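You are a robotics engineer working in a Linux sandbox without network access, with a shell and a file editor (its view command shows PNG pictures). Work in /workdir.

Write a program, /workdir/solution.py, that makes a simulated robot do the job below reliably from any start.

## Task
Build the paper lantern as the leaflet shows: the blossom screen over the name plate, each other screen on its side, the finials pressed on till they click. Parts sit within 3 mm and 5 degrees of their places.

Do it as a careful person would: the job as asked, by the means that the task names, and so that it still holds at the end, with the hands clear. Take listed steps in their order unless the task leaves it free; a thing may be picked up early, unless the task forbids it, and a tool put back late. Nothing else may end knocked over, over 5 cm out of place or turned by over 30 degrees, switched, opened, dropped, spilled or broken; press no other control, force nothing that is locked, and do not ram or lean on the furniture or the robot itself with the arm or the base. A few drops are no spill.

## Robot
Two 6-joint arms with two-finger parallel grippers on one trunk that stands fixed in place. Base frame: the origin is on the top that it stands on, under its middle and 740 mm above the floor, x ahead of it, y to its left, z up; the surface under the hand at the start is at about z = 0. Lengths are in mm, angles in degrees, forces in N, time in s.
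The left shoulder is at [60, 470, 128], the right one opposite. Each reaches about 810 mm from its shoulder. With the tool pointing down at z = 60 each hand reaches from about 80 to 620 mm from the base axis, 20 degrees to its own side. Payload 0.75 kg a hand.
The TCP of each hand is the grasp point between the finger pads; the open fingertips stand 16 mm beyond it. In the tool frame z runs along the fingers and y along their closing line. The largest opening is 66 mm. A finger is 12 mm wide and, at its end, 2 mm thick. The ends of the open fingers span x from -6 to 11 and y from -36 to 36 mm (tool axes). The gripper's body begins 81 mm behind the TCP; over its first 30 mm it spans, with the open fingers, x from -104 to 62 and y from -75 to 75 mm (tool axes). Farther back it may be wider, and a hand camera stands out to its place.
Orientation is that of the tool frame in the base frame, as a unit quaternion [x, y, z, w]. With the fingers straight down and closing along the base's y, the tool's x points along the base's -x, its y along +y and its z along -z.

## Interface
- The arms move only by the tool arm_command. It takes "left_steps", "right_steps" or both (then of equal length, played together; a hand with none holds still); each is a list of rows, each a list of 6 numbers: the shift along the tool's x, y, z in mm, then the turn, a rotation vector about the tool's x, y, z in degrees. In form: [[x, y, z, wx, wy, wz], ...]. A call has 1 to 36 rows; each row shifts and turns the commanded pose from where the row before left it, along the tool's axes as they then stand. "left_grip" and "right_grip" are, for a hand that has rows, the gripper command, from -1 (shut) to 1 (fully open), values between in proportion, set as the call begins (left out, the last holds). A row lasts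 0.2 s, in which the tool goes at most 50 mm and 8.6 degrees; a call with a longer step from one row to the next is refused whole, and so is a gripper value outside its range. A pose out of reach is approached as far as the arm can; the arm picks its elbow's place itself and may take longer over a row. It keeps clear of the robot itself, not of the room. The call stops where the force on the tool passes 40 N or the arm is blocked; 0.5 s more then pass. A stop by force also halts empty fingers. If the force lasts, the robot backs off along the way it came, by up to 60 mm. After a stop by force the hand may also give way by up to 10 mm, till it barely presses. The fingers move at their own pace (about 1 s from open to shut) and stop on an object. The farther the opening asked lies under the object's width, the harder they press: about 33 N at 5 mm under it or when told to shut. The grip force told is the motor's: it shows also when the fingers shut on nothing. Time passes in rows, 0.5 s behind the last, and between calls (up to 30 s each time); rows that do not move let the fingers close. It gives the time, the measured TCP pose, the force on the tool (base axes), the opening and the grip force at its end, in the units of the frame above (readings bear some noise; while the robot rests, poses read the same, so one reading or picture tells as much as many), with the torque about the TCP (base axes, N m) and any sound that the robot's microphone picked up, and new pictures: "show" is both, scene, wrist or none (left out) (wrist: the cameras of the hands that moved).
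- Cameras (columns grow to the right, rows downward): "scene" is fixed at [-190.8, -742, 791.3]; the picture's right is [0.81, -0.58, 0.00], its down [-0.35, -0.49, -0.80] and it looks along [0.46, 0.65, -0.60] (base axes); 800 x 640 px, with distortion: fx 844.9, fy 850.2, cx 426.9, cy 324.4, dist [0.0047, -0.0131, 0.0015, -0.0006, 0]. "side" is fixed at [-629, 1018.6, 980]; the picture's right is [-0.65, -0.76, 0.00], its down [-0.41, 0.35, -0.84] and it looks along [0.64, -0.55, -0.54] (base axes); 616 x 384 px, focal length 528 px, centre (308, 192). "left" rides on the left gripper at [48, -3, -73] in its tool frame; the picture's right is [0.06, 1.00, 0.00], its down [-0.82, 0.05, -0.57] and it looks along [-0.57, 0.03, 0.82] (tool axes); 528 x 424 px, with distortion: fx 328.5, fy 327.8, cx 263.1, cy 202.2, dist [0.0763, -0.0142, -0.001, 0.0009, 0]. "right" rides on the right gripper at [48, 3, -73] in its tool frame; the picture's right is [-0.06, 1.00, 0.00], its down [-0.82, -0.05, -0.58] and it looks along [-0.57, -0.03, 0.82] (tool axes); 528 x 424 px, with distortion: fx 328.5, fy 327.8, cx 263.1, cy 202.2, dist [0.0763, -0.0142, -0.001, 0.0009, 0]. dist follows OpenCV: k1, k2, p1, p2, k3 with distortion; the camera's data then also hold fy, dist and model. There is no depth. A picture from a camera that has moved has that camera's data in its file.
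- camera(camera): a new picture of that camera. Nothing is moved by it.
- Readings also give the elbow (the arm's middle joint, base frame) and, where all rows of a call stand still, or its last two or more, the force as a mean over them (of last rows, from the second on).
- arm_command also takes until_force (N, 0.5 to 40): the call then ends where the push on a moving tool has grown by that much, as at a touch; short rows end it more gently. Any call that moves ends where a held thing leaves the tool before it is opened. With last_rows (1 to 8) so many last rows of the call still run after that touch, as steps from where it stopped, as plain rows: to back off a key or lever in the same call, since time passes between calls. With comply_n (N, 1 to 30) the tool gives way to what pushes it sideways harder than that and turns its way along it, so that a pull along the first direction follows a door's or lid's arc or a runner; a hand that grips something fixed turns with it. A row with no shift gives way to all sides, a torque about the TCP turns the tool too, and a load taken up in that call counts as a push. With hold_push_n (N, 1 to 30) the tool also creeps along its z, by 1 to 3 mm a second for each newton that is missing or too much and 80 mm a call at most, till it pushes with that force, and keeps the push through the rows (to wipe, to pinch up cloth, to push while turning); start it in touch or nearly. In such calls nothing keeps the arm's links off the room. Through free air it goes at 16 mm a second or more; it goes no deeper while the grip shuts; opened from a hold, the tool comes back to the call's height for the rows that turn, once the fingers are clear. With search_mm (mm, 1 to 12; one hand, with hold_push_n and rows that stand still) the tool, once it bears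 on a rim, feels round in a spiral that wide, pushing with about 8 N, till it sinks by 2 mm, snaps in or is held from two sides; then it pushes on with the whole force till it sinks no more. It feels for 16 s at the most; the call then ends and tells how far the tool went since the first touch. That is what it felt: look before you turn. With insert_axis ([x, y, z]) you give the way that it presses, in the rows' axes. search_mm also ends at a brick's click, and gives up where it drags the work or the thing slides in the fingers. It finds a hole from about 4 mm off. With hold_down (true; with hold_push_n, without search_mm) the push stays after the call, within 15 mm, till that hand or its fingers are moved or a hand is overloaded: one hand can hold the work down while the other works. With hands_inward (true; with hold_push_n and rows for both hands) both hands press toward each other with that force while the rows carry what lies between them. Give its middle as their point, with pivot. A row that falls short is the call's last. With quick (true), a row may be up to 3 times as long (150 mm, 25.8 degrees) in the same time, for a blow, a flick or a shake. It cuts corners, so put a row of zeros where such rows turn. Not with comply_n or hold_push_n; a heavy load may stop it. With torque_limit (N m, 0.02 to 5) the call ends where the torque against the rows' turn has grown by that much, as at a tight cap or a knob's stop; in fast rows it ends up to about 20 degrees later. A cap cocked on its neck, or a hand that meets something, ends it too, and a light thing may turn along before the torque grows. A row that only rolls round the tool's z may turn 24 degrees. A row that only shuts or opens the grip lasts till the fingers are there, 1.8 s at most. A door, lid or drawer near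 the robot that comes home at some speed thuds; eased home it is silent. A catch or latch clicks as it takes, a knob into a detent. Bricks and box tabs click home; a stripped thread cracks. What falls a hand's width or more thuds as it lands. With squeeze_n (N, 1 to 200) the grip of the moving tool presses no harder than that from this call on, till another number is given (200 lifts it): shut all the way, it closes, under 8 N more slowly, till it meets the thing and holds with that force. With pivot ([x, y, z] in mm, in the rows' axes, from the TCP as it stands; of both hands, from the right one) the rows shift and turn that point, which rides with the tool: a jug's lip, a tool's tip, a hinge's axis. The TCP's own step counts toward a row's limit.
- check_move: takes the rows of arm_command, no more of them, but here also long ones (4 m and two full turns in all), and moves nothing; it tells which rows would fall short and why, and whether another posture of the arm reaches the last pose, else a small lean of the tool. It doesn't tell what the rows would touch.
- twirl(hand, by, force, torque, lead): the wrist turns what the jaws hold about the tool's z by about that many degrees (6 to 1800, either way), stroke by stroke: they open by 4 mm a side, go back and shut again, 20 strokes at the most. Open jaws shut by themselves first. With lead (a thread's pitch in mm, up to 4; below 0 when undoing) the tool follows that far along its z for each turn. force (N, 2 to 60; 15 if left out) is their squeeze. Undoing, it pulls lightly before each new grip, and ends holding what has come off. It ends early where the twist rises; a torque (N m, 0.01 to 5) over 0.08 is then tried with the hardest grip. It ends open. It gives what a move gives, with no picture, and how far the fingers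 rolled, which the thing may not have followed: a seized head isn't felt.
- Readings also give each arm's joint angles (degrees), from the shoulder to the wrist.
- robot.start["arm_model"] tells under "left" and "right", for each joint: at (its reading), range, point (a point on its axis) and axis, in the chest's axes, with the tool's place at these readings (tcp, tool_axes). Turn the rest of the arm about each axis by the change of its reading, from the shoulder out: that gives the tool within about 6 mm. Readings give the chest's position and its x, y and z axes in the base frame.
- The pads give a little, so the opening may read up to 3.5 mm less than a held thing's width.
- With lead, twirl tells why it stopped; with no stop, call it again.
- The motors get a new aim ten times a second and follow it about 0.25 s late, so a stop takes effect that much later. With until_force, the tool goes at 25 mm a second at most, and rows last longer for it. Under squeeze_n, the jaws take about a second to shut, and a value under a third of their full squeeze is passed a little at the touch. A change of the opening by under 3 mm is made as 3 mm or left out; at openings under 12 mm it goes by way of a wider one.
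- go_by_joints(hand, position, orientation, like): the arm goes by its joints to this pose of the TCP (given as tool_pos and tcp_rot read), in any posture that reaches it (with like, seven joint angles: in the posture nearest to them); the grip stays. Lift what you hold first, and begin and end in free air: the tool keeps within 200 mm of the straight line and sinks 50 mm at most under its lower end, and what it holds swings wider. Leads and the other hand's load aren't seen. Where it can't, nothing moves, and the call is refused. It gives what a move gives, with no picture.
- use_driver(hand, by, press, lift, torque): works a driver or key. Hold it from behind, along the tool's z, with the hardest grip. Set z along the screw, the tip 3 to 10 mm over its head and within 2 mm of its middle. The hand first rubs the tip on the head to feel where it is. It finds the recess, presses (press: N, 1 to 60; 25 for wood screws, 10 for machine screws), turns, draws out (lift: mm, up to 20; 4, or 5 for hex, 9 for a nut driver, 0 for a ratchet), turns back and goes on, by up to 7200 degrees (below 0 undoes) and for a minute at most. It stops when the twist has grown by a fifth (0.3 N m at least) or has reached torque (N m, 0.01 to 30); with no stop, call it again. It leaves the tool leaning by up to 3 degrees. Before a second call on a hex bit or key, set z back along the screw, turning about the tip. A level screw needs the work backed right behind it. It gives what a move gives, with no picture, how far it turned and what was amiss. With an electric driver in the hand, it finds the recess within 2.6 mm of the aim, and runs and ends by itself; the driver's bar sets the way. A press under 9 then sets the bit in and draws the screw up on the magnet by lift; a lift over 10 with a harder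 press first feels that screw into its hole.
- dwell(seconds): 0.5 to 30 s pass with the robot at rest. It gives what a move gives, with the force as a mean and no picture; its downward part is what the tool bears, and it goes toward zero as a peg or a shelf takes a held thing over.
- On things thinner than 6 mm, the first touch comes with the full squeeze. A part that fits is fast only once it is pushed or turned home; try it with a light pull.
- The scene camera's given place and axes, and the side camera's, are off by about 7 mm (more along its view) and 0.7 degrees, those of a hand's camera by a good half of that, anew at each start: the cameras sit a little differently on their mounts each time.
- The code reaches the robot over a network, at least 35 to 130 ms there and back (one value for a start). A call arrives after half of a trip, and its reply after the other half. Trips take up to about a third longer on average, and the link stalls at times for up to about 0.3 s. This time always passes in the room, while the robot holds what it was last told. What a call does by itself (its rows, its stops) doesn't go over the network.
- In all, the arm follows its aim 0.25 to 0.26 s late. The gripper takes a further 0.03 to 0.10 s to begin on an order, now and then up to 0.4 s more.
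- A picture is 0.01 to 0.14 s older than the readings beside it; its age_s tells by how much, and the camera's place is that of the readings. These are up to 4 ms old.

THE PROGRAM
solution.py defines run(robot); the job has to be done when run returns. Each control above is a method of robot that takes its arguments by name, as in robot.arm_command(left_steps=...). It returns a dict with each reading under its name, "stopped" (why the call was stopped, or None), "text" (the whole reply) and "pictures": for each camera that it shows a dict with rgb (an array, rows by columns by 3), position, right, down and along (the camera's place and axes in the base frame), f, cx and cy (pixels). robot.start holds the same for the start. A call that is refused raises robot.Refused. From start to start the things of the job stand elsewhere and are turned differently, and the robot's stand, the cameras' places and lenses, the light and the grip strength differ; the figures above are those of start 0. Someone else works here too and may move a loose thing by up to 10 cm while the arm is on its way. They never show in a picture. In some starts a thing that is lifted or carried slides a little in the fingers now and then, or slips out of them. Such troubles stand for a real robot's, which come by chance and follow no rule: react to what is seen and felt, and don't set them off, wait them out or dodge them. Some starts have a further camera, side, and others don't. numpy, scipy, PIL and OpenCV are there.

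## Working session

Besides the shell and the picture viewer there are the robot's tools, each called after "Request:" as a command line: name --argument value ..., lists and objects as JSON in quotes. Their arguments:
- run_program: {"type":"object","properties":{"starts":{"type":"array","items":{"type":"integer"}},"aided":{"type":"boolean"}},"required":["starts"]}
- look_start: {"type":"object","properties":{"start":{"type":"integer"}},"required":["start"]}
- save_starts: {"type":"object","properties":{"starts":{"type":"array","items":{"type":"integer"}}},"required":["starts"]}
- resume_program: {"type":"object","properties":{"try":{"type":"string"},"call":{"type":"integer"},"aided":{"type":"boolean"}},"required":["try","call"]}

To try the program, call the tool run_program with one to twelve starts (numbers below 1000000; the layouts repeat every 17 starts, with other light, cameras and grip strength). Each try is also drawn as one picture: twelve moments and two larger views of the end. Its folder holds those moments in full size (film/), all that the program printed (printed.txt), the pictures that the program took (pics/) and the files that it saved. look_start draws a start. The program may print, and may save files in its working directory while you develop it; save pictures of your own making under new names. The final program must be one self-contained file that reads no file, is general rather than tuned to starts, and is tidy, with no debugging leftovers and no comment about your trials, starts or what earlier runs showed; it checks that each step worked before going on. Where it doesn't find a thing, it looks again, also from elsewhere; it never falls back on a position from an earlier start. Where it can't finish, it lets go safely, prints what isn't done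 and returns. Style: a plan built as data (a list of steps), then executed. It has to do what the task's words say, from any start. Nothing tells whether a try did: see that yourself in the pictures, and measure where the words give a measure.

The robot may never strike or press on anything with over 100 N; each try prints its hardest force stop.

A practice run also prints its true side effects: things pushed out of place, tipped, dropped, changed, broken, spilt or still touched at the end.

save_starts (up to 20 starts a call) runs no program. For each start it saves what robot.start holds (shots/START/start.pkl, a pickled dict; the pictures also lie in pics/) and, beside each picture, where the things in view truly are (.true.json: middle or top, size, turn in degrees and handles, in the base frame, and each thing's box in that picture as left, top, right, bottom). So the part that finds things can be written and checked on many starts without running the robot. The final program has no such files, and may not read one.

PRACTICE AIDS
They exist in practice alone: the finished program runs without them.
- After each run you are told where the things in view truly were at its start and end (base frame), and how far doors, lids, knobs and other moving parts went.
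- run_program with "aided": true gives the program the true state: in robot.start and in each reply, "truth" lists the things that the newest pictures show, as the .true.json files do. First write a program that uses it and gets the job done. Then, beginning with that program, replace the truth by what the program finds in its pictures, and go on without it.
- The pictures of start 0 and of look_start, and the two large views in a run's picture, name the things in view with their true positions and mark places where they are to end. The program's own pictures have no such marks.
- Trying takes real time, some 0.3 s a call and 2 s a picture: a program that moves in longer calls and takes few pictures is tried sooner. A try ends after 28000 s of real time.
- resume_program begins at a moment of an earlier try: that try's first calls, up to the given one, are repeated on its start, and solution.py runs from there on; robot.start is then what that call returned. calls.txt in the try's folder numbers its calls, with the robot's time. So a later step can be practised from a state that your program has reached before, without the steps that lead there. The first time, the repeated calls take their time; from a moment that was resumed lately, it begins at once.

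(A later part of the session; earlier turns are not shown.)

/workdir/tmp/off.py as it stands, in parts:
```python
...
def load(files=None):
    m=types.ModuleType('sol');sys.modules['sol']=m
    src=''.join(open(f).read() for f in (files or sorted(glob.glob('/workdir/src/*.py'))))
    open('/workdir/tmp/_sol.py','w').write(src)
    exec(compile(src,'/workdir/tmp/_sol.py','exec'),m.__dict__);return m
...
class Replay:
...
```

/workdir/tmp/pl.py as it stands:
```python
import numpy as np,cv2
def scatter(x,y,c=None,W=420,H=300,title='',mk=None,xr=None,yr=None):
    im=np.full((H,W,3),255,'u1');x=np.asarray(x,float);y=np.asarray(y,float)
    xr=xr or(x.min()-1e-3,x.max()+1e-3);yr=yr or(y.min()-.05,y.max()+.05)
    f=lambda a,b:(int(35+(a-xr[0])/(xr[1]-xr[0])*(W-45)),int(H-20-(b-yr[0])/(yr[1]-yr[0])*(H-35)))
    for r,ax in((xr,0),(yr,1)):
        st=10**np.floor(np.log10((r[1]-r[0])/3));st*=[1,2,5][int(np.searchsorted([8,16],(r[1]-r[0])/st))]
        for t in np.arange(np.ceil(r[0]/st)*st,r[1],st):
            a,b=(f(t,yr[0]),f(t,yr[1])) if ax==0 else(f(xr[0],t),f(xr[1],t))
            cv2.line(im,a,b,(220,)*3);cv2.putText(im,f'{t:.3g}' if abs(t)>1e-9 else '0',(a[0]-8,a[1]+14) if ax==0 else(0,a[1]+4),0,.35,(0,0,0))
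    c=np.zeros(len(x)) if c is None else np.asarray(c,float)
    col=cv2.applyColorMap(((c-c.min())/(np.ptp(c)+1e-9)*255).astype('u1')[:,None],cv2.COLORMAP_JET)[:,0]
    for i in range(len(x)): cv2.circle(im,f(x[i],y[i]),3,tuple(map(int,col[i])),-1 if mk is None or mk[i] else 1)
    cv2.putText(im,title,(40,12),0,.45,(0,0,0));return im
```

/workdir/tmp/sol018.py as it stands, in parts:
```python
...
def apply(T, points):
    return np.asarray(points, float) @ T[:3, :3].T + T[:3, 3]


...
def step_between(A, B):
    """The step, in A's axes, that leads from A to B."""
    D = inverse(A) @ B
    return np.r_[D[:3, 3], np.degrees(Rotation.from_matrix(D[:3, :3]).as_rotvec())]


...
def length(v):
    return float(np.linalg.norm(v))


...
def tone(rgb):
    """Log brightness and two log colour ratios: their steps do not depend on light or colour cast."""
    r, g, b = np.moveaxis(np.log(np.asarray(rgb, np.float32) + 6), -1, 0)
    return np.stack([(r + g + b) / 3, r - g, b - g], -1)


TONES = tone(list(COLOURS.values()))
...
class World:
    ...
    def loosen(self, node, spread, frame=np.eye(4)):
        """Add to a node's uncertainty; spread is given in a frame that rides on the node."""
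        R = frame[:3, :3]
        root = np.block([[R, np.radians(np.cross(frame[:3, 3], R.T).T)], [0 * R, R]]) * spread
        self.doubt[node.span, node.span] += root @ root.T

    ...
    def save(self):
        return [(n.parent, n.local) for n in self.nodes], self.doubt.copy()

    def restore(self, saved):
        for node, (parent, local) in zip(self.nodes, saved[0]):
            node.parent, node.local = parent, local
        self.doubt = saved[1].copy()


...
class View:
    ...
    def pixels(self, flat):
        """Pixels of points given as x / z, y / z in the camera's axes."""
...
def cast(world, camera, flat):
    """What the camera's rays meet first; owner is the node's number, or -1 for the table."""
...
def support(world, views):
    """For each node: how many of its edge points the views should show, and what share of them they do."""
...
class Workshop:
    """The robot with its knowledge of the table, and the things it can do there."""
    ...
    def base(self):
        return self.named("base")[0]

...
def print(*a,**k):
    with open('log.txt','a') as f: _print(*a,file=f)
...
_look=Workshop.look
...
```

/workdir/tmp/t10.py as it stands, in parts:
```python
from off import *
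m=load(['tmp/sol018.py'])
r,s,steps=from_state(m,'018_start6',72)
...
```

```bash
cd /workdir && cat > tmp/t11.py <<'E'
from off import *
m=load(['tmp/sol018.py'])
run=sys.argv[1]
m.Recorder=Rc;r=Replay(run)
F=m.fit;G={};out=[]
W=m.Workshop.__init__
def init(s,rb): W(s,rb);G['s']=s
m.Workshop.__init__=init
def tot(w,V):
    S=m.support(w,V);return sum(a*b for a,b in S.values())/max(1,sum(a for a,b in S.values()))
def fit(w,V,**k):
    if 's' not in G: return F(w,V,**k)
    s=G['s'];arms=[a for a in(s.left,s.right) if any(v.camera is a.camera for v in V)]
    moved=[m.length((a.angles-G.get(a.side,0))) for a in arms]
    for a in arms: G[a.side]=a.angles
    if max(moved)>25:
        sv=w.save();pri=[inv(s.base.pose)@a.hand.pose for a in arms]
        for a in arms: w.loosen(a.hand,(1.5,1.5,1.5,.6,.6,.6))
        F(w,V,starts=12);t1=tot(w,V);alt=[inv(s.base.pose)@a.hand.pose for a in arms];w.restore(sv)
        F(w,V,**k);t0=tot(w,V)
        for a,p,q,mv in zip(arms,pri,alt,moved):
            if mv>25: out.append((r.i,a.side,a.angles.copy(),m.step_between(p,q),m.step_between(inv(s.base.pose)@a.hand.pose,q),t0,t1,a.load.name if a.load else ''))
    else: F(w,V,**k)
inv=m.inverse
m.fit=fit;m.Workshop.look=m._look;m.print=lambda *a:None;m.dump_state=lambda *a:None
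try: m.run(r)
except (Done,m.Trouble,AssertionError) as e: print(repr(e))
pickle.dump(out,open(f'tmp/sl_{run}.pkl','wb'))
for sd in('left','right'):
    D=np.array([o[3] for o in out if o[1]==sd and o[0]>12]);print(run,sd,len(D),'rms',np.sqrt((D**2).mean(0)),'max',np.abs(D).max(0))
for o in out:
    if o[6]-o[5]>.035: print(o[0],o[1],o[2].round(),o[3],round(o[5],2),round(o[6],2),o[7])
E
export OMP_NUM_THREADS=1 OPENBLAS_NUM_THREADS=1; (python3 tmp/t11.py 018_start6; python3 tmp/t11.py 018_start4) > tmp/o1.txt 2>&1 & (python3 tmp/t11.py 018_start2;python3 tmp/t11.py 018_start8) > tmp/o2.txt 2>&1; wait; cat tmp/o1.txt tmp/o2.txt
```

```text
018_start6 left 25 rms [0.92 1.24 0.72 0.33 0.3  0.11] max [1.93 2.69 1.59 0.82 0.63 0.22]
018_start6 right 19 rms [1.05 0.69 0.66 0.16 0.18 0.16] max [2.46 1.55 1.34 0.4  0.32 0.32]
87 left [  49.    3.   97.    2.   79. -134.] [ 1.93  0.99 -0.47  0.    0.41 -0.13] 0.77 0.83 post
87 right [ 69.   7. 105.   1.  23.  -4.] [ 0.62 -0.37  0.38 -0.06  0.    0.03] 0.77 0.83 
465 right [37. 15. 95. -2. 70. -3.] [ 1.34 -0.11  0.73  0.4   0.13  0.32] 0.88 0.92 
Trouble('the fingers do not hold the finial')
018_start4 left 21 rms [0.9  1.1  1.09 0.18 0.22 0.14] max [2.28 2.41 2.58 0.47 0.47 0.41]
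018_start4 right 15 rms [0.72 0.57 0.51 0.1  0.12 0.13] max [1.53 1.2  1.25 0.19 0.32 0.27]
018_start2 left 25 rms [0.8  0.92 0.46 0.34 0.19 0.12] max [1.66 2.11 1.18 0.84 0.4  0.31]
018_start2 right 20 rms [0.65 1.01 0.66 0.2  0.23 0.14] max [1.21 2.87 2.52 0.53 0.62 0.31]
Trouble('the fingers do not hold the finial')
018_start8 left 24 rms [0.87 0.77 0.64 0.26 0.26 0.15] max [1.78 1.67 1.17 0.63 0.59 0.34]
018_start8 right 19 rms [0.84 0.99 0.93 0.26 0.32 0.14] max [2.24 1.96 2.12 0.46 1.27 0.4 ]
74 left [ 36. -25. 122.  -2.  82. 123.] [ 1.22 -1.67 -0.46  0.16  0.52  0.12] 0.79 0.85 
361 right [57. 36. 70. -2. 72. -4.] [ 0.73 -1.96  2.12 -0.4   1.27 -0.4 ] 0.65 0.81 finial
```

```bash
cd /workdir
cat > tmp/t12.py <<'E'
from off import *
from pl import scatter
m=load(['tmp/sol018.py'])
S=[]
for run in('018_start2','018_start3','018_start4','018_start5','018_start6','018_start8'):
    m.Recorder=Rc;r=Replay(run,stop=24)
    def look(s,*arms):
        m._look(s,*arms)
        for v in s.views:
            u,w=np.meshgrid(np.arange(4,524,3),np.arange(4,420,3));px=np.c_[u.ravel(),w.ravel()]
            f=(px-v.centre)/v.focal
            for _ in range(4): f=f+(px-v.pixels(f))/v.focal
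            h=m.cast(s.world,v.camera,f);mat=h.material.reshape(u.shape).astype('u1')
            pure=(cv2.erode(mat,np.ones((2,2)))==cv2.dilate(mat,np.ones((2,2)))).ravel()
            t=m.tone(v.rgb[px[:,1],px[:,0]]);P=m.apply(v.camera.pose,np.c_[f,np.ones(len(f))]*h.depth[:,None])
            ok=pure&(t[:,0]>3.9)&(P[:,0]>50)&(P[:,0]<480)&(np.abs(P[:,1])<380)
            tb=ok&(h.material==0)&(t[:,0]>4.5)
            if tb.sum()<100: continue
            c=np.median(t[tb],0);
            if r.i<5: print(run,c)
            S.append(np.c_[t-c,h.material][ok])
    m.Workshop.look=look;m.print=lambda *a:None;m.dump_state=lambda *a:None
    try: m.run(r)
    except Done: pass
S=np.vstack(S);np.save('tmp/col.npy',S)
for k,n in enumerate(m.MATERIALS):
    A=S[S[:,3]==k]
    if len(A): print(n,len(A),*[np.percentile(A[:,j],[10,50,90]) for j in range(3)],m.TONES[k]-m.TONES[0])
I=np.concatenate([np.random.default_rng(0).permutation(np.where(S[:,3]==k)[0])[:250] for k in range(11)])
cv2.imwrite('tmp/a.png',scatter(S[I,1],S[I,2],S[I,3],800,600,xr=(-1.3,1.7),yr=(-2,1)))
E
python3 tmp/t12.py
```

```text
018_start2 [ 4.68 -0.04  0.01]
018_start2 [ 4.84 -0.04  0.01]
018_start3 [ 4.8   0.05 -0.05]
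018_start3 [ 4.89  0.05 -0.05]
018_start4 [ 4.97 -0.03 -0.01]
018_start4 [ 5.07 -0.02 -0.02]
018_start5 [ 4.84 -0.08  0.03]
018_start5 [ 4.89 -0.08  0.03]
018_start6 [ 4.77  0.   -0.04]
018_start6 [ 4.85  0.01 -0.04]
018_start8 [ 4.67  0.   -0.03]
018_start8 [ 4.76  0.01 -0.04]
table 214427 [-0.39 -0.04  0.17] [-0.01  0.    0.03] [-0.04 -0.    0.02] [0. 0. 0.]
walnut 172903 [-0.71 -0.49 -0.31] [0.35 0.42 0.46] [-0.43 -0.38 -0.26] [-0.47  0.54 -0.42]
pine 60864 [-0.63 -0.18  0.16] [0.2  0.23 0.26] [-0.46 -0.4  -0.35] [ 0.16  0.24 -0.43]
gold 3298 [-0.75 -0.5  -0.02] [0.25 0.33 0.37] [-1.29 -1.06 -0.61] [-0.2   0.37 -1.2 ]
white 15459 [-0.36  0.1   0.49] [0.06 0.09 0.21] [-0.2  -0.11 -0.06] [ 0.48  0.1  -0.11]
black 65784 [-0.96 -0.73  0.15] [0.02 0.07 0.1 ] [-0.12 -0.05 -0.  ] [-1.09  0.08 -0.09]
plate 1605 [-0.15  0.09  0.2 ] [0.2  0.23 0.24] [-0.8  -0.76 -0.57] [ 0.06  0.27 -0.89]
pink 6208 [-0.22 -0.07  0.24] [0.61 0.68 0.71] [0.14 0.2  0.24] [0.12 0.81 0.31]
green 790 [-0.71 -0.21 -0.15] [-0.51 -0.47 -0.16] [-0.63 -0.59 -0.28] [-0.47 -0.8  -0.84]
red 3921 [-0.87 -0.53 -0.32] [0.91 1.09 1.2 ] [-0.39 -0.32 -0.23] [-0.65  1.4  -0.39]
blue 3487 [-0.67 -0.29  0.22] [-0.38 -0.27 -0.07] [0.21 0.39 0.45] [-0.28 -0.51  0.57]
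```

View /workdir/tmp/a.png

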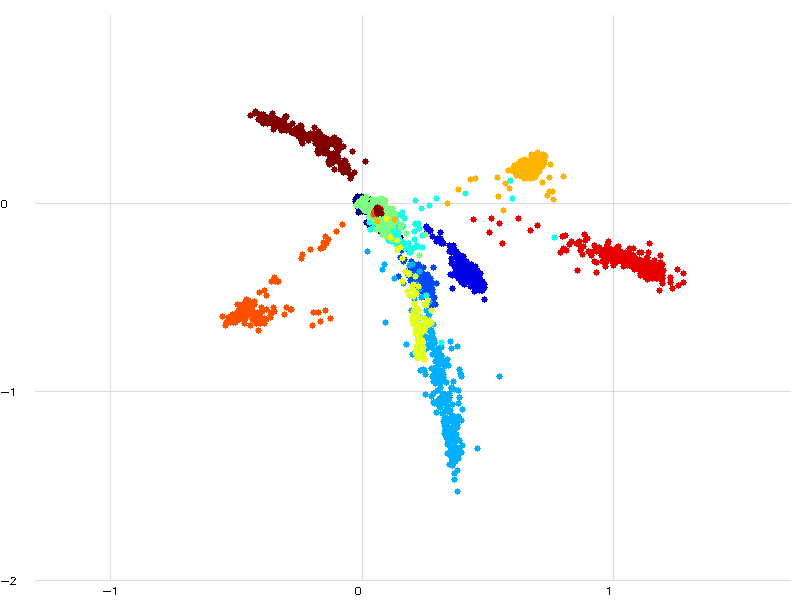

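```bash
cd /workdir && ls && ls src tmp && wc -l src/*.py && cat src/a_geom.py src/b_parts.py
```

```text
__pycache__
pics
runs
shots
solution.py
src
start0
tmp
src:
a_geom.py
b_parts.py
c_vision.py
d_arm.py
f_work.py

tmp:
_sol.py
a.png
aid.py
b.png
cal1.pkl
cal1.py
cal2.pkl
cal2.py
cal3.py
col.npy
dev.py
dims.py
e1.py
e2.py
e3.py
e4.py
e5.py
e6.py
e7.py
ease015.pkl
ev.py
exlib.py
fake.py
fr.py
joint.py
k.py
kin.py
lay.py
leaf.py
leaf2.py
m0.png
m1.png
m2.png
mk.sh
mo.py
mont.py
o1.txt
o2.txt
off.py
pl.py
rec.py
show.py
sl_018_start2.pkl
sl_018_start4.pkl
sl_018_start6.pkl
sl_018_start8.pkl
sol015.py
sol018.py
stiff.py
stiff2.py
t1.py
t10.py
t11.py
t12.py
t2.py
t3.py
t4.py
t5.py
t6.py
t7.py
t8.py
t9.py
  167 src/a_geom.py
   70 src/b_parts.py
  299 src/c_vision.py
  235 src/d_arm.py
  283 src/f_work.py
 1054 total
import itertools
from collections import namedtuple

import cv2
import numpy as np
from scipy.optimize import lsq_linear
from scipy.spatial import ConvexHull
from scipy.spatial.distance import cdist
from scipy.spatial.transform import Rotation

# ---------------------------------------------------------------- poses (4 x 4, mm)

X, Y, Z = np.eye(3)
FINGERS_DOWN = np.diag([-1.0, 1.0, -1.0])


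def pose(place=(0, 0, 0), axes=None):
    T = np.eye(4)
    T[:3, 3] = place
    if axes is not None:
        T[:3, :3] = axes
    return T


def shift(x=0.0, y=0.0, z=0.0):
    return pose((x, y, z))


def turn(axis, degrees):
    return pose(axes=cv2.Rodrigues(np.radians(degrees) * np.asarray(axis, float))[0])


def square_up(place, x, y, z):
    """A pose from axes that are only nearly at right angles."""
    return pose(place, Rotation.from_matrix(np.transpose([x, y, z])).as_matrix())


def inverse(T):
    return pose(-T[:3, :3].T @ T[:3, 3], T[:3, :3].T)


def apply(T, points):
    return np.asarray(points, float) @ T[:3, :3].T + T[:3, 3]


def step_pose(step):
    """The pose made by a shift (mm) and a rotation vector (degrees)."""
    return pose(step[:3], cv2.Rodrigues(np.radians(np.asarray(step[3:], float)))[0])


def step_between(A, B):
    """The step, in A's axes, that leads from A to B."""
    D = inverse(A) @ B
    return np.r_[D[:3, 3], np.degrees(Rotation.from_matrix(D[:3, :3]).as_rotvec())]


def heading(T):
    return np.degrees(np.arctan2(T[1, 0], T[0, 0]))


def lean(T):
    return np.degrees(np.arccos(np.clip(T[2, 2], -1, 1)))


def wrap(degrees, period=360):
    return (degrees + period / 2) % period - period / 2


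def length(v):
    return float(np.linalg.norm(v))


def unit(v):
    return np.asarray(v, float) / length(v)


# ---------------------------------------------------------------- shapes

COLOURS = {
    "table": (120, 130, 136), "walnut": (125, 76, 50), "pine": (195, 165, 110), "gold": (190, 140, 40),
    "white": (220, 215, 200), "black": (40, 40, 38), "plate": (210, 172, 70), "pink": (215, 100, 145),
    "green": (55, 140, 60), "red": (185, 45, 30), "blue": (50, 95, 180),
}
MATERIALS = list(COLOURS)


def tone(rgb):
    """Log brightness and two log colour ratios: their steps do not depend on light or colour cast."""
    r, g, b = np.moveaxis(np.log(np.asarray(rgb, np.float32) + 6), -1, 0)
    return np.stack([(r + g + b) / 3, r - g, b - g], -1)


TONES = tone(list(COLOURS.values()))


class Solid:
    """A convex piece of one material."""

    def __init__(self, points, material, traced=True):
        self.hull = ConvexHull(np.asarray(points, float))
        self.corners = self.hull.points[self.hull.vertices]
        self.planes = np.unique(np.round(self.hull.equations, 5) + 0.0, axis=0)
        self.material = MATERIALS.index(material)
        self.traced = traced

    def distance(self, points):
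        """How far points lie outside, at the least; below zero inside."""
        return (points @ self.planes[:, :3].T + self.planes[:, 3]).max(1)

    def edge_samples(self, spacing):
        """Rows of point, tangent, the two faces' normals, length stood for and a rank for thinning."""
        hull = self.hull
        for face, others in enumerate(hull.neighbors):
            for k, other in enumerate(others):
                n1, n2 = hull.equations[face, :3], hull.equations[other, :3]
                if other < face or n1 @ n2 > 0.9999:
                    continue
                a, b = hull.points[np.delete(hull.simplices[face], k)]
                size = length(b - a)
                count = int(size / spacing + 0.77) or 1
                for i in range(count):
                    rank = (0.618034 * (i + face)) % 1
                    yield np.r_[a + (b - a) * (i + 0.5) / count, (b - a) / size, n1, n2, size / count, rank]


class Shape:
    """A union of solids, with points along the edges that a camera can see."""

    def __init__(self, solids):
        self.solids = solids
        kept = []
        for solid in (s for s in solids if s.traced):
            rows = np.array(list(solid.edge_samples(1.5)))
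            points, across = rows[:, :3], 0.1 * (rows[:, 6:9] - rows[:, 9:12])
            for other in solids:
                if other is not solid and other.material == solid.material:
                    rows[np.minimum(other.distance(points + across), other.distance(points - across)) < 0, 12] = 0
            kept.append(rows[rows[:, 12] > 0])
        self.edges = np.vstack(kept) if kept else np.zeros((0, 14))
        self.corners = np.vstack([s.corners for s in solids])


def box(xs, ys, zs, material, traced=True):
    return Solid(list(itertools.product(xs, ys, zs)), material, traced)


def about(middle, size):
    return middle - size / 2, middle + size / 2


def slab(xs, ys, zs, holes, material):
    """A box with upright rectangular holes (x range, y range), as a list of boxes."""
    cuts = sorted({*xs, *(x for hole in holes for x in hole[0])})
    boxes = []
    for x0, x1 in zip(cuts, cuts[1:]):
        gaps = sorted(y for hx, hy in holes if hx[0] < (x0 + x1) / 2 < hx[1] for y in hy)
        stops = [ys[0], *gaps, ys[1]]
        boxes += [box((x0, x1), (y0, y1), zs, material) for y0, y1 in zip(stops[::2], stops[1::2]) if y1 > y0]
    return boxes


def turned(profile, material, traced=True, sides=20):
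    """A convex solid of revolution about z from (radius, height) pairs."""
    angles = np.arange(sides) * 2 * np.pi / sides
    return Solid([(r * np.cos(a), r * np.sin(a), z) for r, z in profile for a in angles], material, traced)




# ---------------------------------------------------------------- the kit; each part's origin is under its middle

CORNERS = [(62, 62), (-62, 62), (-62, -62), (62, -62)]
BASE_TOP, TENON, POST_BODY, POST_TOP = 33.3, 15.0, 126.0, 149.0
SCREEN_WIDTH, SCREEN_HEIGHT, SCREEN_FRAME, SCREEN_RAIL = 113.0, 107.8, 12.0, 22.0
CROWN_TOP, CROWN_BAR, FINIAL_TOP = 12.0, 64.6, 32.0
RACK_HOLES = [(30, 27.5), (-30, 27.5), (-30, -27.5), (30, -27.5)]
RACK_SLOTS = (-75, -25, 25, 75)


def ball(radius, height, latitudes):
    return [(radius * np.cos(a), height + radius * np.sin(a)) for a in np.radians(latitudes)]


def square_holes(middles, size):
    return [(about(x, size), about(y, size)) for x, y in middles]


def screen_shape(colour):
    outer, thick, top = SCREEN_WIDTH / 2, about(0, 6), SCREEN_HEIGHT
    inner, under = outer - SCREEN_FRAME, top - SCREEN_FRAME
    return Shape([
        box((-outer, outer), thick, (under, top), colour),
        box((-outer, -inner), thick, (SCREEN_RAIL, under), "pine"),
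        box((inner, outer), thick, (SCREEN_RAIL, under), "pine"),
        Solid([*itertools.product((2 - outer, outer - 2), (-1, 1), [0]),
               *itertools.product((-outer, outer), thick, (2, SCREEN_RAIL))], "pine"),
        box((-inner, inner), about(0, 1), (SCREEN_RAIL, under), "white", traced=False),
    ])


def finger_shape(side):
    """A finger's wedge, from the inner face of its pad; only the crisp edges near its tip are traced."""
    tip = itertools.product((-2.6, 7.4), (0, 1.7 * side), [16])
    root = itertools.product((-22.7, 18.7), (5.7 * side, 26.7 * side), [-40])
    shape = Shape([Solid([*tip, *root], "black")])
    normals = shape.edges[:, 6:12].reshape(-1, 2, 3)
    rounded = ((normals @ X).max(1) > 0.8) & ((normals @ Y * -side).max(1) > 0.8)
    shape.edges = shape.edges[(shape.edges[:, 2] > -25) & ~rounded]
    return shape


GROOVE = (5, 10), about(0, 6.8)
SCREENS = ("blue", "red", "pink", "green")
SHAPES = {
    "base": Shape([
        *slab((-88, 88), (-88, 88), (0, BASE_TOP), square_holes(CORNERS, 12.5), "walnut"),
        box((-30, 30), (-85.4, -73.2), (BASE_TOP - 1, BASE_TOP + 0.3), "plate"),
        turned([(23.8, BASE_TOP), (23.8, BASE_TOP + 10.9)], "gold"),
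        turned([(10, BASE_TOP), (10, BASE_TOP + 30), (18, BASE_TOP + 45)], "white", traced=False),
        turned(ball(19, 89, range(-40, 90, 25)), "white", traced=False),
    ]),
    "post": Shape([
        *slab((-10, 10), (-10, 10), (TENON, POST_BODY), [GROOVE, GROOVE[::-1]], "walnut"),
        Solid([*itertools.product((-4, 4), (-4, 4), [0]), *itertools.product((-6, 6), (-6, 6), (3, TENON))], "pine"),
        turned([(4, POST_BODY), (4, POST_TOP - 3), (2, POST_TOP)], "pine"),
    ]),
    "post rack": Shape([box((-52, 52), (-55, 55), (0, 21.5), "pine")]),
    "screen rack": Shape(slab((-90, 90), (-68, 68), (0, 25),
                              [(about(x, 8.3), about(0, 116.3)) for x in RACK_SLOTS], "pine")),
    "crown": Shape(slab((-79, 79), (-79, 79), (0, CROWN_TOP),
                        square_holes(CORNERS, 9.8) + square_holes([(0, 0)], 100.4), "walnut")),
    "finial": Shape([
        turned([(11, 0), (11, 9), (9, 11)], "gold"),
        turned(ball(11.4, 15.7, (-40, -18, 5, 28, 50)) + [(0.5, FINIAL_TOP)], "gold"),
    ]),
    **{colour: screen_shape(colour) for colour in SCREENS},
}
```

```bash
cd /workdir && cat src/c_vision.py
```

```text
# ---------------------------------------------------------------- what is known of the room

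class Node:
    """A frame that hangs on another one (or on the table), perhaps with a shape."""

    def __init__(self, name, index, shape):
        self.name, self.shape = name, shape
        self.span = slice(6 * index, 6 * index + 6)
        self.parent, self.local = None, np.eye(4)

    @property
    def pose(self):
        return self.local if self.parent is None else self.parent.pose @ self.local

    @property
    def place(self):
        return self.pose[:3, 3]

    def line(self):
        return [self] + (self.parent.line() if self.parent else [])


class World:
    """A tree of frames with the joint uncertainty of their local poses (mm and degrees)."""

    def __init__(self):
        self.nodes, self.doubt = [], np.zeros((0, 0))

    def add(self, name, parent, local, spread, shape=None):
        node = Node(name, len(self.nodes), shape)
        self.nodes.append(node)
        self.doubt = np.pad(self.doubt, (0, 6))
        self.hang(node, parent, local, spread)
        return node

    def hang(self, node, parent, local, spread):
        node.parent, node.local = parent, local
        self.doubt[node.span, :] = self.doubt[:, node.span] = 0
        self.loosen(node, spread)

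    def loosen(self, node, spread, frame=np.eye(4)):
        """Add to a node's uncertainty; spread is given in a frame that rides on the node."""
        R = frame[:3, :3]
        root = np.block([[R, np.radians(np.cross(frame[:3, 3], R.T).T)], [0 * R, R]]) * spread
        self.doubt[node.span, node.span] += root @ root.T

    def fade(self, node, rest, keep, spread):
        """Let a node's pose decay towards rest, and its uncertainty towards spread."""
        node.local = rest @ step_pose(keep * step_between(rest, node.local))
        self.doubt[node.span, :] *= keep
        self.doubt[:, node.span] *= keep
        self.loosen(node, np.sqrt(1 - keep ** 2) * np.asarray(spread))

    def sensitivity(self, node, seen_from, points, directions):
        """How points of node move along directions, as seen from another node, with every local pose."""
        J = np.zeros((len(points), len(self.doubt)))
        for sign, chain in ((1, node.line()), (-1, seen_from.line() if seen_from else [])):
            for link in chain:
                T = link.pose
                moment = np.radians(np.cross(points - T[:3, 3], directions))
                J[:, link.span] += sign * np.hstack([directions @ T[:3, :3], moment @ T[:3, :3]])
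        return J

    def spread(self, node, seen_from, point=(0, 0, 0)):
        """The uncertainty, along the room's axes, of a point of node as seen from another node."""
        J = self.sensitivity(node, seen_from, np.tile(apply(node.pose, point), (3, 1)), np.eye(3))
        return np.sqrt(np.maximum(np.diag(J @ self.doubt @ J.T), 0))

    def save(self):
        return [(n.parent, n.local) for n in self.nodes], self.doubt.copy()

    def restore(self, saved):
        for node, (parent, local) in zip(self.nodes, saved[0]):
            node.parent, node.local = parent, local
        self.doubt = saved[1].copy()


# ---------------------------------------------------------------- pictures

class View:
    """A picture and the node of the camera that took it."""

    def __init__(self, picture, camera):
        self.camera = camera
        self.rgb = cv2.GaussianBlur(np.asarray(picture["rgb"], np.float32), (0, 0), 0.6)
        self.focal = np.array([picture["f"], picture.get("fy", picture["f"])], float)
        self.centre = np.array([picture["cx"], picture["cy"]], float)
        self.dist = np.asarray(picture.get("dist", np.zeros(5)), float)
        self.size = np.array(self.rgb.shape[1::-1])

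    def pixels(self, flat):
        """Pixels of points given as x / z, y / z in the camera's axes."""
        k1, k2, p1, p2, k3 = self.dist
        x, y = np.moveaxis(np.clip(flat, -1.4, 1.4), -1, 0)
        r2 = x * x + y * y
        gain = 1 + r2 * (k1 + r2 * (k2 + r2 * k3))
        bent = [x * gain + 2 * p1 * x * y + p2 * (r2 + 2 * x * x), y * gain + p1 * (r2 + 2 * y * y) + 2 * p2 * x * y]
        return np.stack(bent, -1) * self.focal + self.centre

    def flatten(self, points):
        seen = apply(inverse(self.camera.pose), points)
        return seen[..., :2] / np.maximum(seen[..., 2:], 1e-3), seen[..., 2]

    def inside(self, pixels, margin=3):
        return ((pixels > margin) & (pixels < self.size - 1 - margin)).all(-1)

    def shaded(self, pixels):
        """Whether the robot's own black parts fill the picture at these pixels."""
        u, v = np.round(pixels).astype(int).T
        tones = tone(self.rgb[v, u])
        return (tones[:, 0] < 4.45) & (np.abs(tones[:, 1:]).max(1) < 0.2)

    def read(self, pixels):
        u, v = np.moveaxis(pixels.astype(np.float32), -1, 0)
        return cv2.remap(self.rgb, u, v, cv2.INTER_CUBIC, borderMode=cv2.BORDER_REPLICATE)


Hits = namedtuple("Hits", "depth normal material owner")


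def cast(world, camera, flat):
    """What the camera's rays meet first; owner is the node's number, or -1 for the table."""
    C = camera.pose
    rays = np.c_[flat, np.ones(len(flat))]
    depth = C[2, 3] / np.maximum(-rays @ C[2, :3], 1e-3)
    hits = Hits(depth, np.tile(Z, (len(flat), 1)), np.zeros(len(flat), int), np.full(len(flat), -1))
    for number, node in enumerate(world.nodes):
        if node.shape is None:
            continue
        T = node.pose
        to_camera = inverse(C) @ T
        eye = inverse(to_camera)[:3, 3]
        for solid in node.shape.solids:
            corners = apply(to_camera, solid.corners)
            if corners[:, 2].max() < 1:
                continue
            which = np.arange(len(flat))
            if corners[:, 2].min() > 1:
                outline = corners[:, :2] / corners[:, 2:]
                low, high = outline.min(0), outline.max(0)
                which = which[(flat[:, 0] > low[0]) & (flat[:, 0] < high[0])
                              & (flat[:, 1] > low[1]) & (flat[:, 1] < high[1])]
            if not len(which):
                continue
            normals = solid.planes[:, :3]
            rate = rays[which] @ (to_camera[:3, :3] @ normals.T) + 1e-12
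            reach = -(normals @ eye + solid.planes[:, 3]) / rate
            entries = np.where(rate < 0, reach, -np.inf)
            entry = entries.max(1)
            met = (entry < np.where(rate > 0, reach, np.inf).min(1)) & (entry > 0) & (entry < depth[which])
            which = which[met]
            depth[which] = entry[met]
            hits.normal[which] = normals[entries[met].argmax(1)] @ T[:3, :3].T
            hits.material[which], hits.owner[which] = solid.material, number
    return hits


Edges = namedtuple("Edges", "owner point pixel normal step J")
EDGE_SPACING = 4.0      # pixels between the points at which an edge is looked for
EDGE_NOISE = 1.4        # pixels; wider than one point's scatter, as neighbours share their errors


def expected_edges(world, view):
    """Points of the edges that the view should show, with the colour step across each."""
    C = view.camera.pose
    focal = view.focal.mean()
    found = []
    for number, node in enumerate(world.nodes):
        if node.shape is None:
            continue
        T, rows = node.pose, node.shape.edges
        sight = apply(inverse(T), C[:3, 3]) - rows[:, :3]
        front1, front2 = (sight * rows[:, 6:9]).sum(1) > 0, (sight * rows[:, 9:12]).sum(1) > 0
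        sharp = (rows[:, 6:9] * rows[:, 9:12]).sum(1) < 0.5
        rows = rows[(front1 != front2) | (front1 & sharp)]
        points = apply(T, rows[:, :3])
        flat, depth = view.flatten(points)
        along = view.flatten(points + 0.1 * rows[:, 3:6] @ T[:3, :3].T)[0] - flat
        rate = np.linalg.norm(along, axis=1) + 1e-12
        keep = (depth > 10) & view.inside(view.pixels(flat), 5)
        keep &= rows[:, 13] < 10 * rate * focal * rows[:, 12] / EDGE_SPACING
        across = np.c_[-along[:, 1], along[:, 0]] / rate[:, None]
        found.append(np.c_[np.full(len(rows), number), points, flat, depth, across][keep])
    found = np.vstack(found)
    found = found[cast(world, view.camera, found[:, 4:6]).depth > found[:, 6] - 0.4]
    probes = found[:, 4:6] + np.array([-2.6, -0.25, 0.25, 2.6])[:, None, None] * found[:, 7:9] / focal
    hits = cast(world, view.camera, probes.reshape(-1, 2))
    normal, material = hits.normal.reshape(4, -1, 3), hits.material.reshape(4, -1)
    depth = hits.depth.reshape(4, -1)
    alike = (material[:-1] == material[1:]) & ((normal[:-1] * normal[1:]).sum(2) > [[0.3], [0.9], [0.3]])
    keep = alike[0] & alike[2] & (~alike[1] | (np.abs(depth[1] - depth[2]) > 8))
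    look = TONES[material] + np.multiply.outer(0.45 * normal[..., 2], X)
    owner, points, flat, depth, across = np.split(found[keep], [1, 4, 6, 7], axis=1)
    owner = owner[:, 0].astype(int)
    pixel = view.pixels(flat)
    normal = (view.pixels(flat + 1e-4 * across) - pixel) / 1e-4
    gain = np.linalg.norm(normal, axis=1, keepdims=True)
    pull = (np.c_[across, -(across * flat).sum(1)] * gain / depth) @ C[:3, :3].T
    J = np.zeros((len(owner), len(world.doubt)))
    for number in np.unique(owner):
        mine = owner == number
        J[mine] = world.sensitivity(world.nodes[number], view.camera, points[mine], pull[mine])
    return Edges(owner, points, pixel, normal / gain, (look[3] - look[0])[keep], J)


def find_edges(view, edges, reach, most=5):
    """For each expected point: the offsets (pixels) of the picture's edges across it, and how well they suit."""
    if not len(edges.owner):
        return np.zeros((0, most)), np.zeros((0, most))
    half = int(max(reach.max(), most)) + 3
    offsets = np.arange(-half, half + 0.1, 0.5)
    line = edges.pixel[:, None] + offsets[:, None] * edges.normal[:, None]
    side = 1.5 * edges.normal[:, None, ::-1] * [1, -1]
    strips = [view.read(line + k * side) for k in (-1, 0, 1)]
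    strip = np.maximum(sum(strips) / 3, 0)
    slope = np.linalg.norm(strip[:, 6:-4] - strip[:, 4:-6], axis=2)
    sideways = np.linalg.norm(strips[2] - strips[0], axis=2)[:, 5:-5] / 3
    tones = tone(strip)
    seen = (tones[:, 10:] + tones[:, 9:-1] - tones[:, 1:-9] - tones[:, :-10]) / 2
    miss = seen - edges.step[:, None]
    deeper = np.abs(seen[..., 0]) * (seen[..., 0] * edges.step[:, :1] > 0)
    light = 0.5 + 0.3 * np.abs(edges.step[:, :1]) + 0.6 * deeper
    colour = 0.12 + 0.35 * np.linalg.norm(edges.step[:, 1:], axis=1, keepdims=True) + 0.2 * deeper
    suits = np.exp(-0.5 * ((miss[..., 0] / light) ** 2 + (miss[..., 1:] ** 2).sum(2) / colour ** 2))
    grain = 1.2 + 2 * np.percentile(slope, 30)
    score = (0.06 + 0.94 * suits) * (1 - np.exp(-(slope / grain / 1.5) ** 2)) / (1 + (1.5 * sideways / (slope + 0.1)) ** 4)
    offsets = offsets[5:-5]
    left, right = np.roll(slope, 1, 1), np.roll(slope, -1, 1)
    peak = (slope > left) & (slope >= right) & (np.abs(offsets) < reach[:, None]) & view.inside(line[:, 5:-5])
    peak[:, [0, -1]] = False
    exact = offsets + 0.25 * (left - right) / np.minimum(left + right - 2 * slope, -1e-6)
    best = np.argsort(-score * peak, 1)[:, :most]
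    return np.take_along_axis(exact * peak, best, 1), np.take_along_axis(score * peak, best, 1)


def settle(A, offsets, scores, state, doubt, rounds):
    """Pull the state to the edges while the tolerance contracts; gives state, uncertainty and merit."""
    for _ in range(rounds):
        tolerance = (0.45 + ((A @ doubt) * A).sum(1))[:, None]
        miss = offsets - (A @ state)[:, None]
        share = scores * np.exp(-0.5 * miss ** 2 / tolerance)
        share /= share.sum(1, keepdims=True) + 0.1
        weight = share.sum(1) / (EDGE_NOISE ** 2 + 2 * tolerance[:, 0] - 0.9)
        aim = (share * offsets).sum(1) / (share.sum(1) + 1e-12)
        after = np.linalg.inv(np.eye(len(state)) + (A.T * weight) @ A)
        state = after @ (A.T @ (weight * aim))
        doubt = 0.5 * (doubt + after)
    miss = offsets - (A @ state)[:, None]
    merit = np.log(0.1 + (scores * np.exp(-0.5 * miss ** 2)).sum(1)).sum() / 4 - 0.5 * state @ state
    return state, after, merit


def fit(world, views, passes=3, starts=4):
    """Update the world from pictures."""
    values, vectors = np.linalg.eigh(world.doubt)
    root = vectors[:, values > 1e-7] * np.sqrt(values[values > 1e-7])
    before = [node.local for node in world.nodes]
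    state, doubt = np.zeros(root.shape[1]), np.eye(root.shape[1])
    dice = np.random.default_rng(0)
    for turn_number in range(passes):
        parts = []
        for view in views:
            edges = expected_edges(world, view)
            A = edges.J @ root
            reach = np.clip(3 + 3 * np.sqrt(((A @ doubt) * A).sum(1)), 4, 45)
            parts.append((A, *find_edges(view, edges, reach)))
        A, offsets, scores = (np.concatenate(column) for column in zip(*parts))
        offsets = offsets + (A @ state)[:, None]
        tries = [(state, doubt), (state, doubt / 16)]
        if turn_number == 0:
            tries += [(dice.normal(size=len(state)) * 0.8, doubt / 3) for _ in range(starts)]
        state, after, _ = max((settle(A, offsets, scores, *start, 14) for start in tries), key=lambda t: t[2])
        doubt = 0.98 * after + 0.02 * doubt
        change = root @ state
        for node, local in zip(world.nodes, before):
            node.local = local @ step_pose(change[node.span])
    world.doubt = root @ after @ root.T


Support = namedtuple("Support", "expected share")


def support(world, views):
    """For each node: how many of its edge points the views should show, and what share of them they do."""
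    owners, met = [], []
    for view in views:
        edges = expected_edges(world, view)
        offsets, scores = find_edges(view, edges, np.full(len(edges.owner), 4.0))
        found = ((np.abs(offsets) < 1.2) & (scores > 0.15)).any(1)
        counts = found | ~view.shaded(edges.pixel)
        owners.append(edges.owner[counts])
        met.append(found[counts])
    owners, met = np.concatenate(owners), np.concatenate(met)
    return {node: Support(int((owners == n).sum()), met[owners == n].sum() / max((owners == n).sum(), 1))
            for n, node in enumerate(world.nodes)}
```

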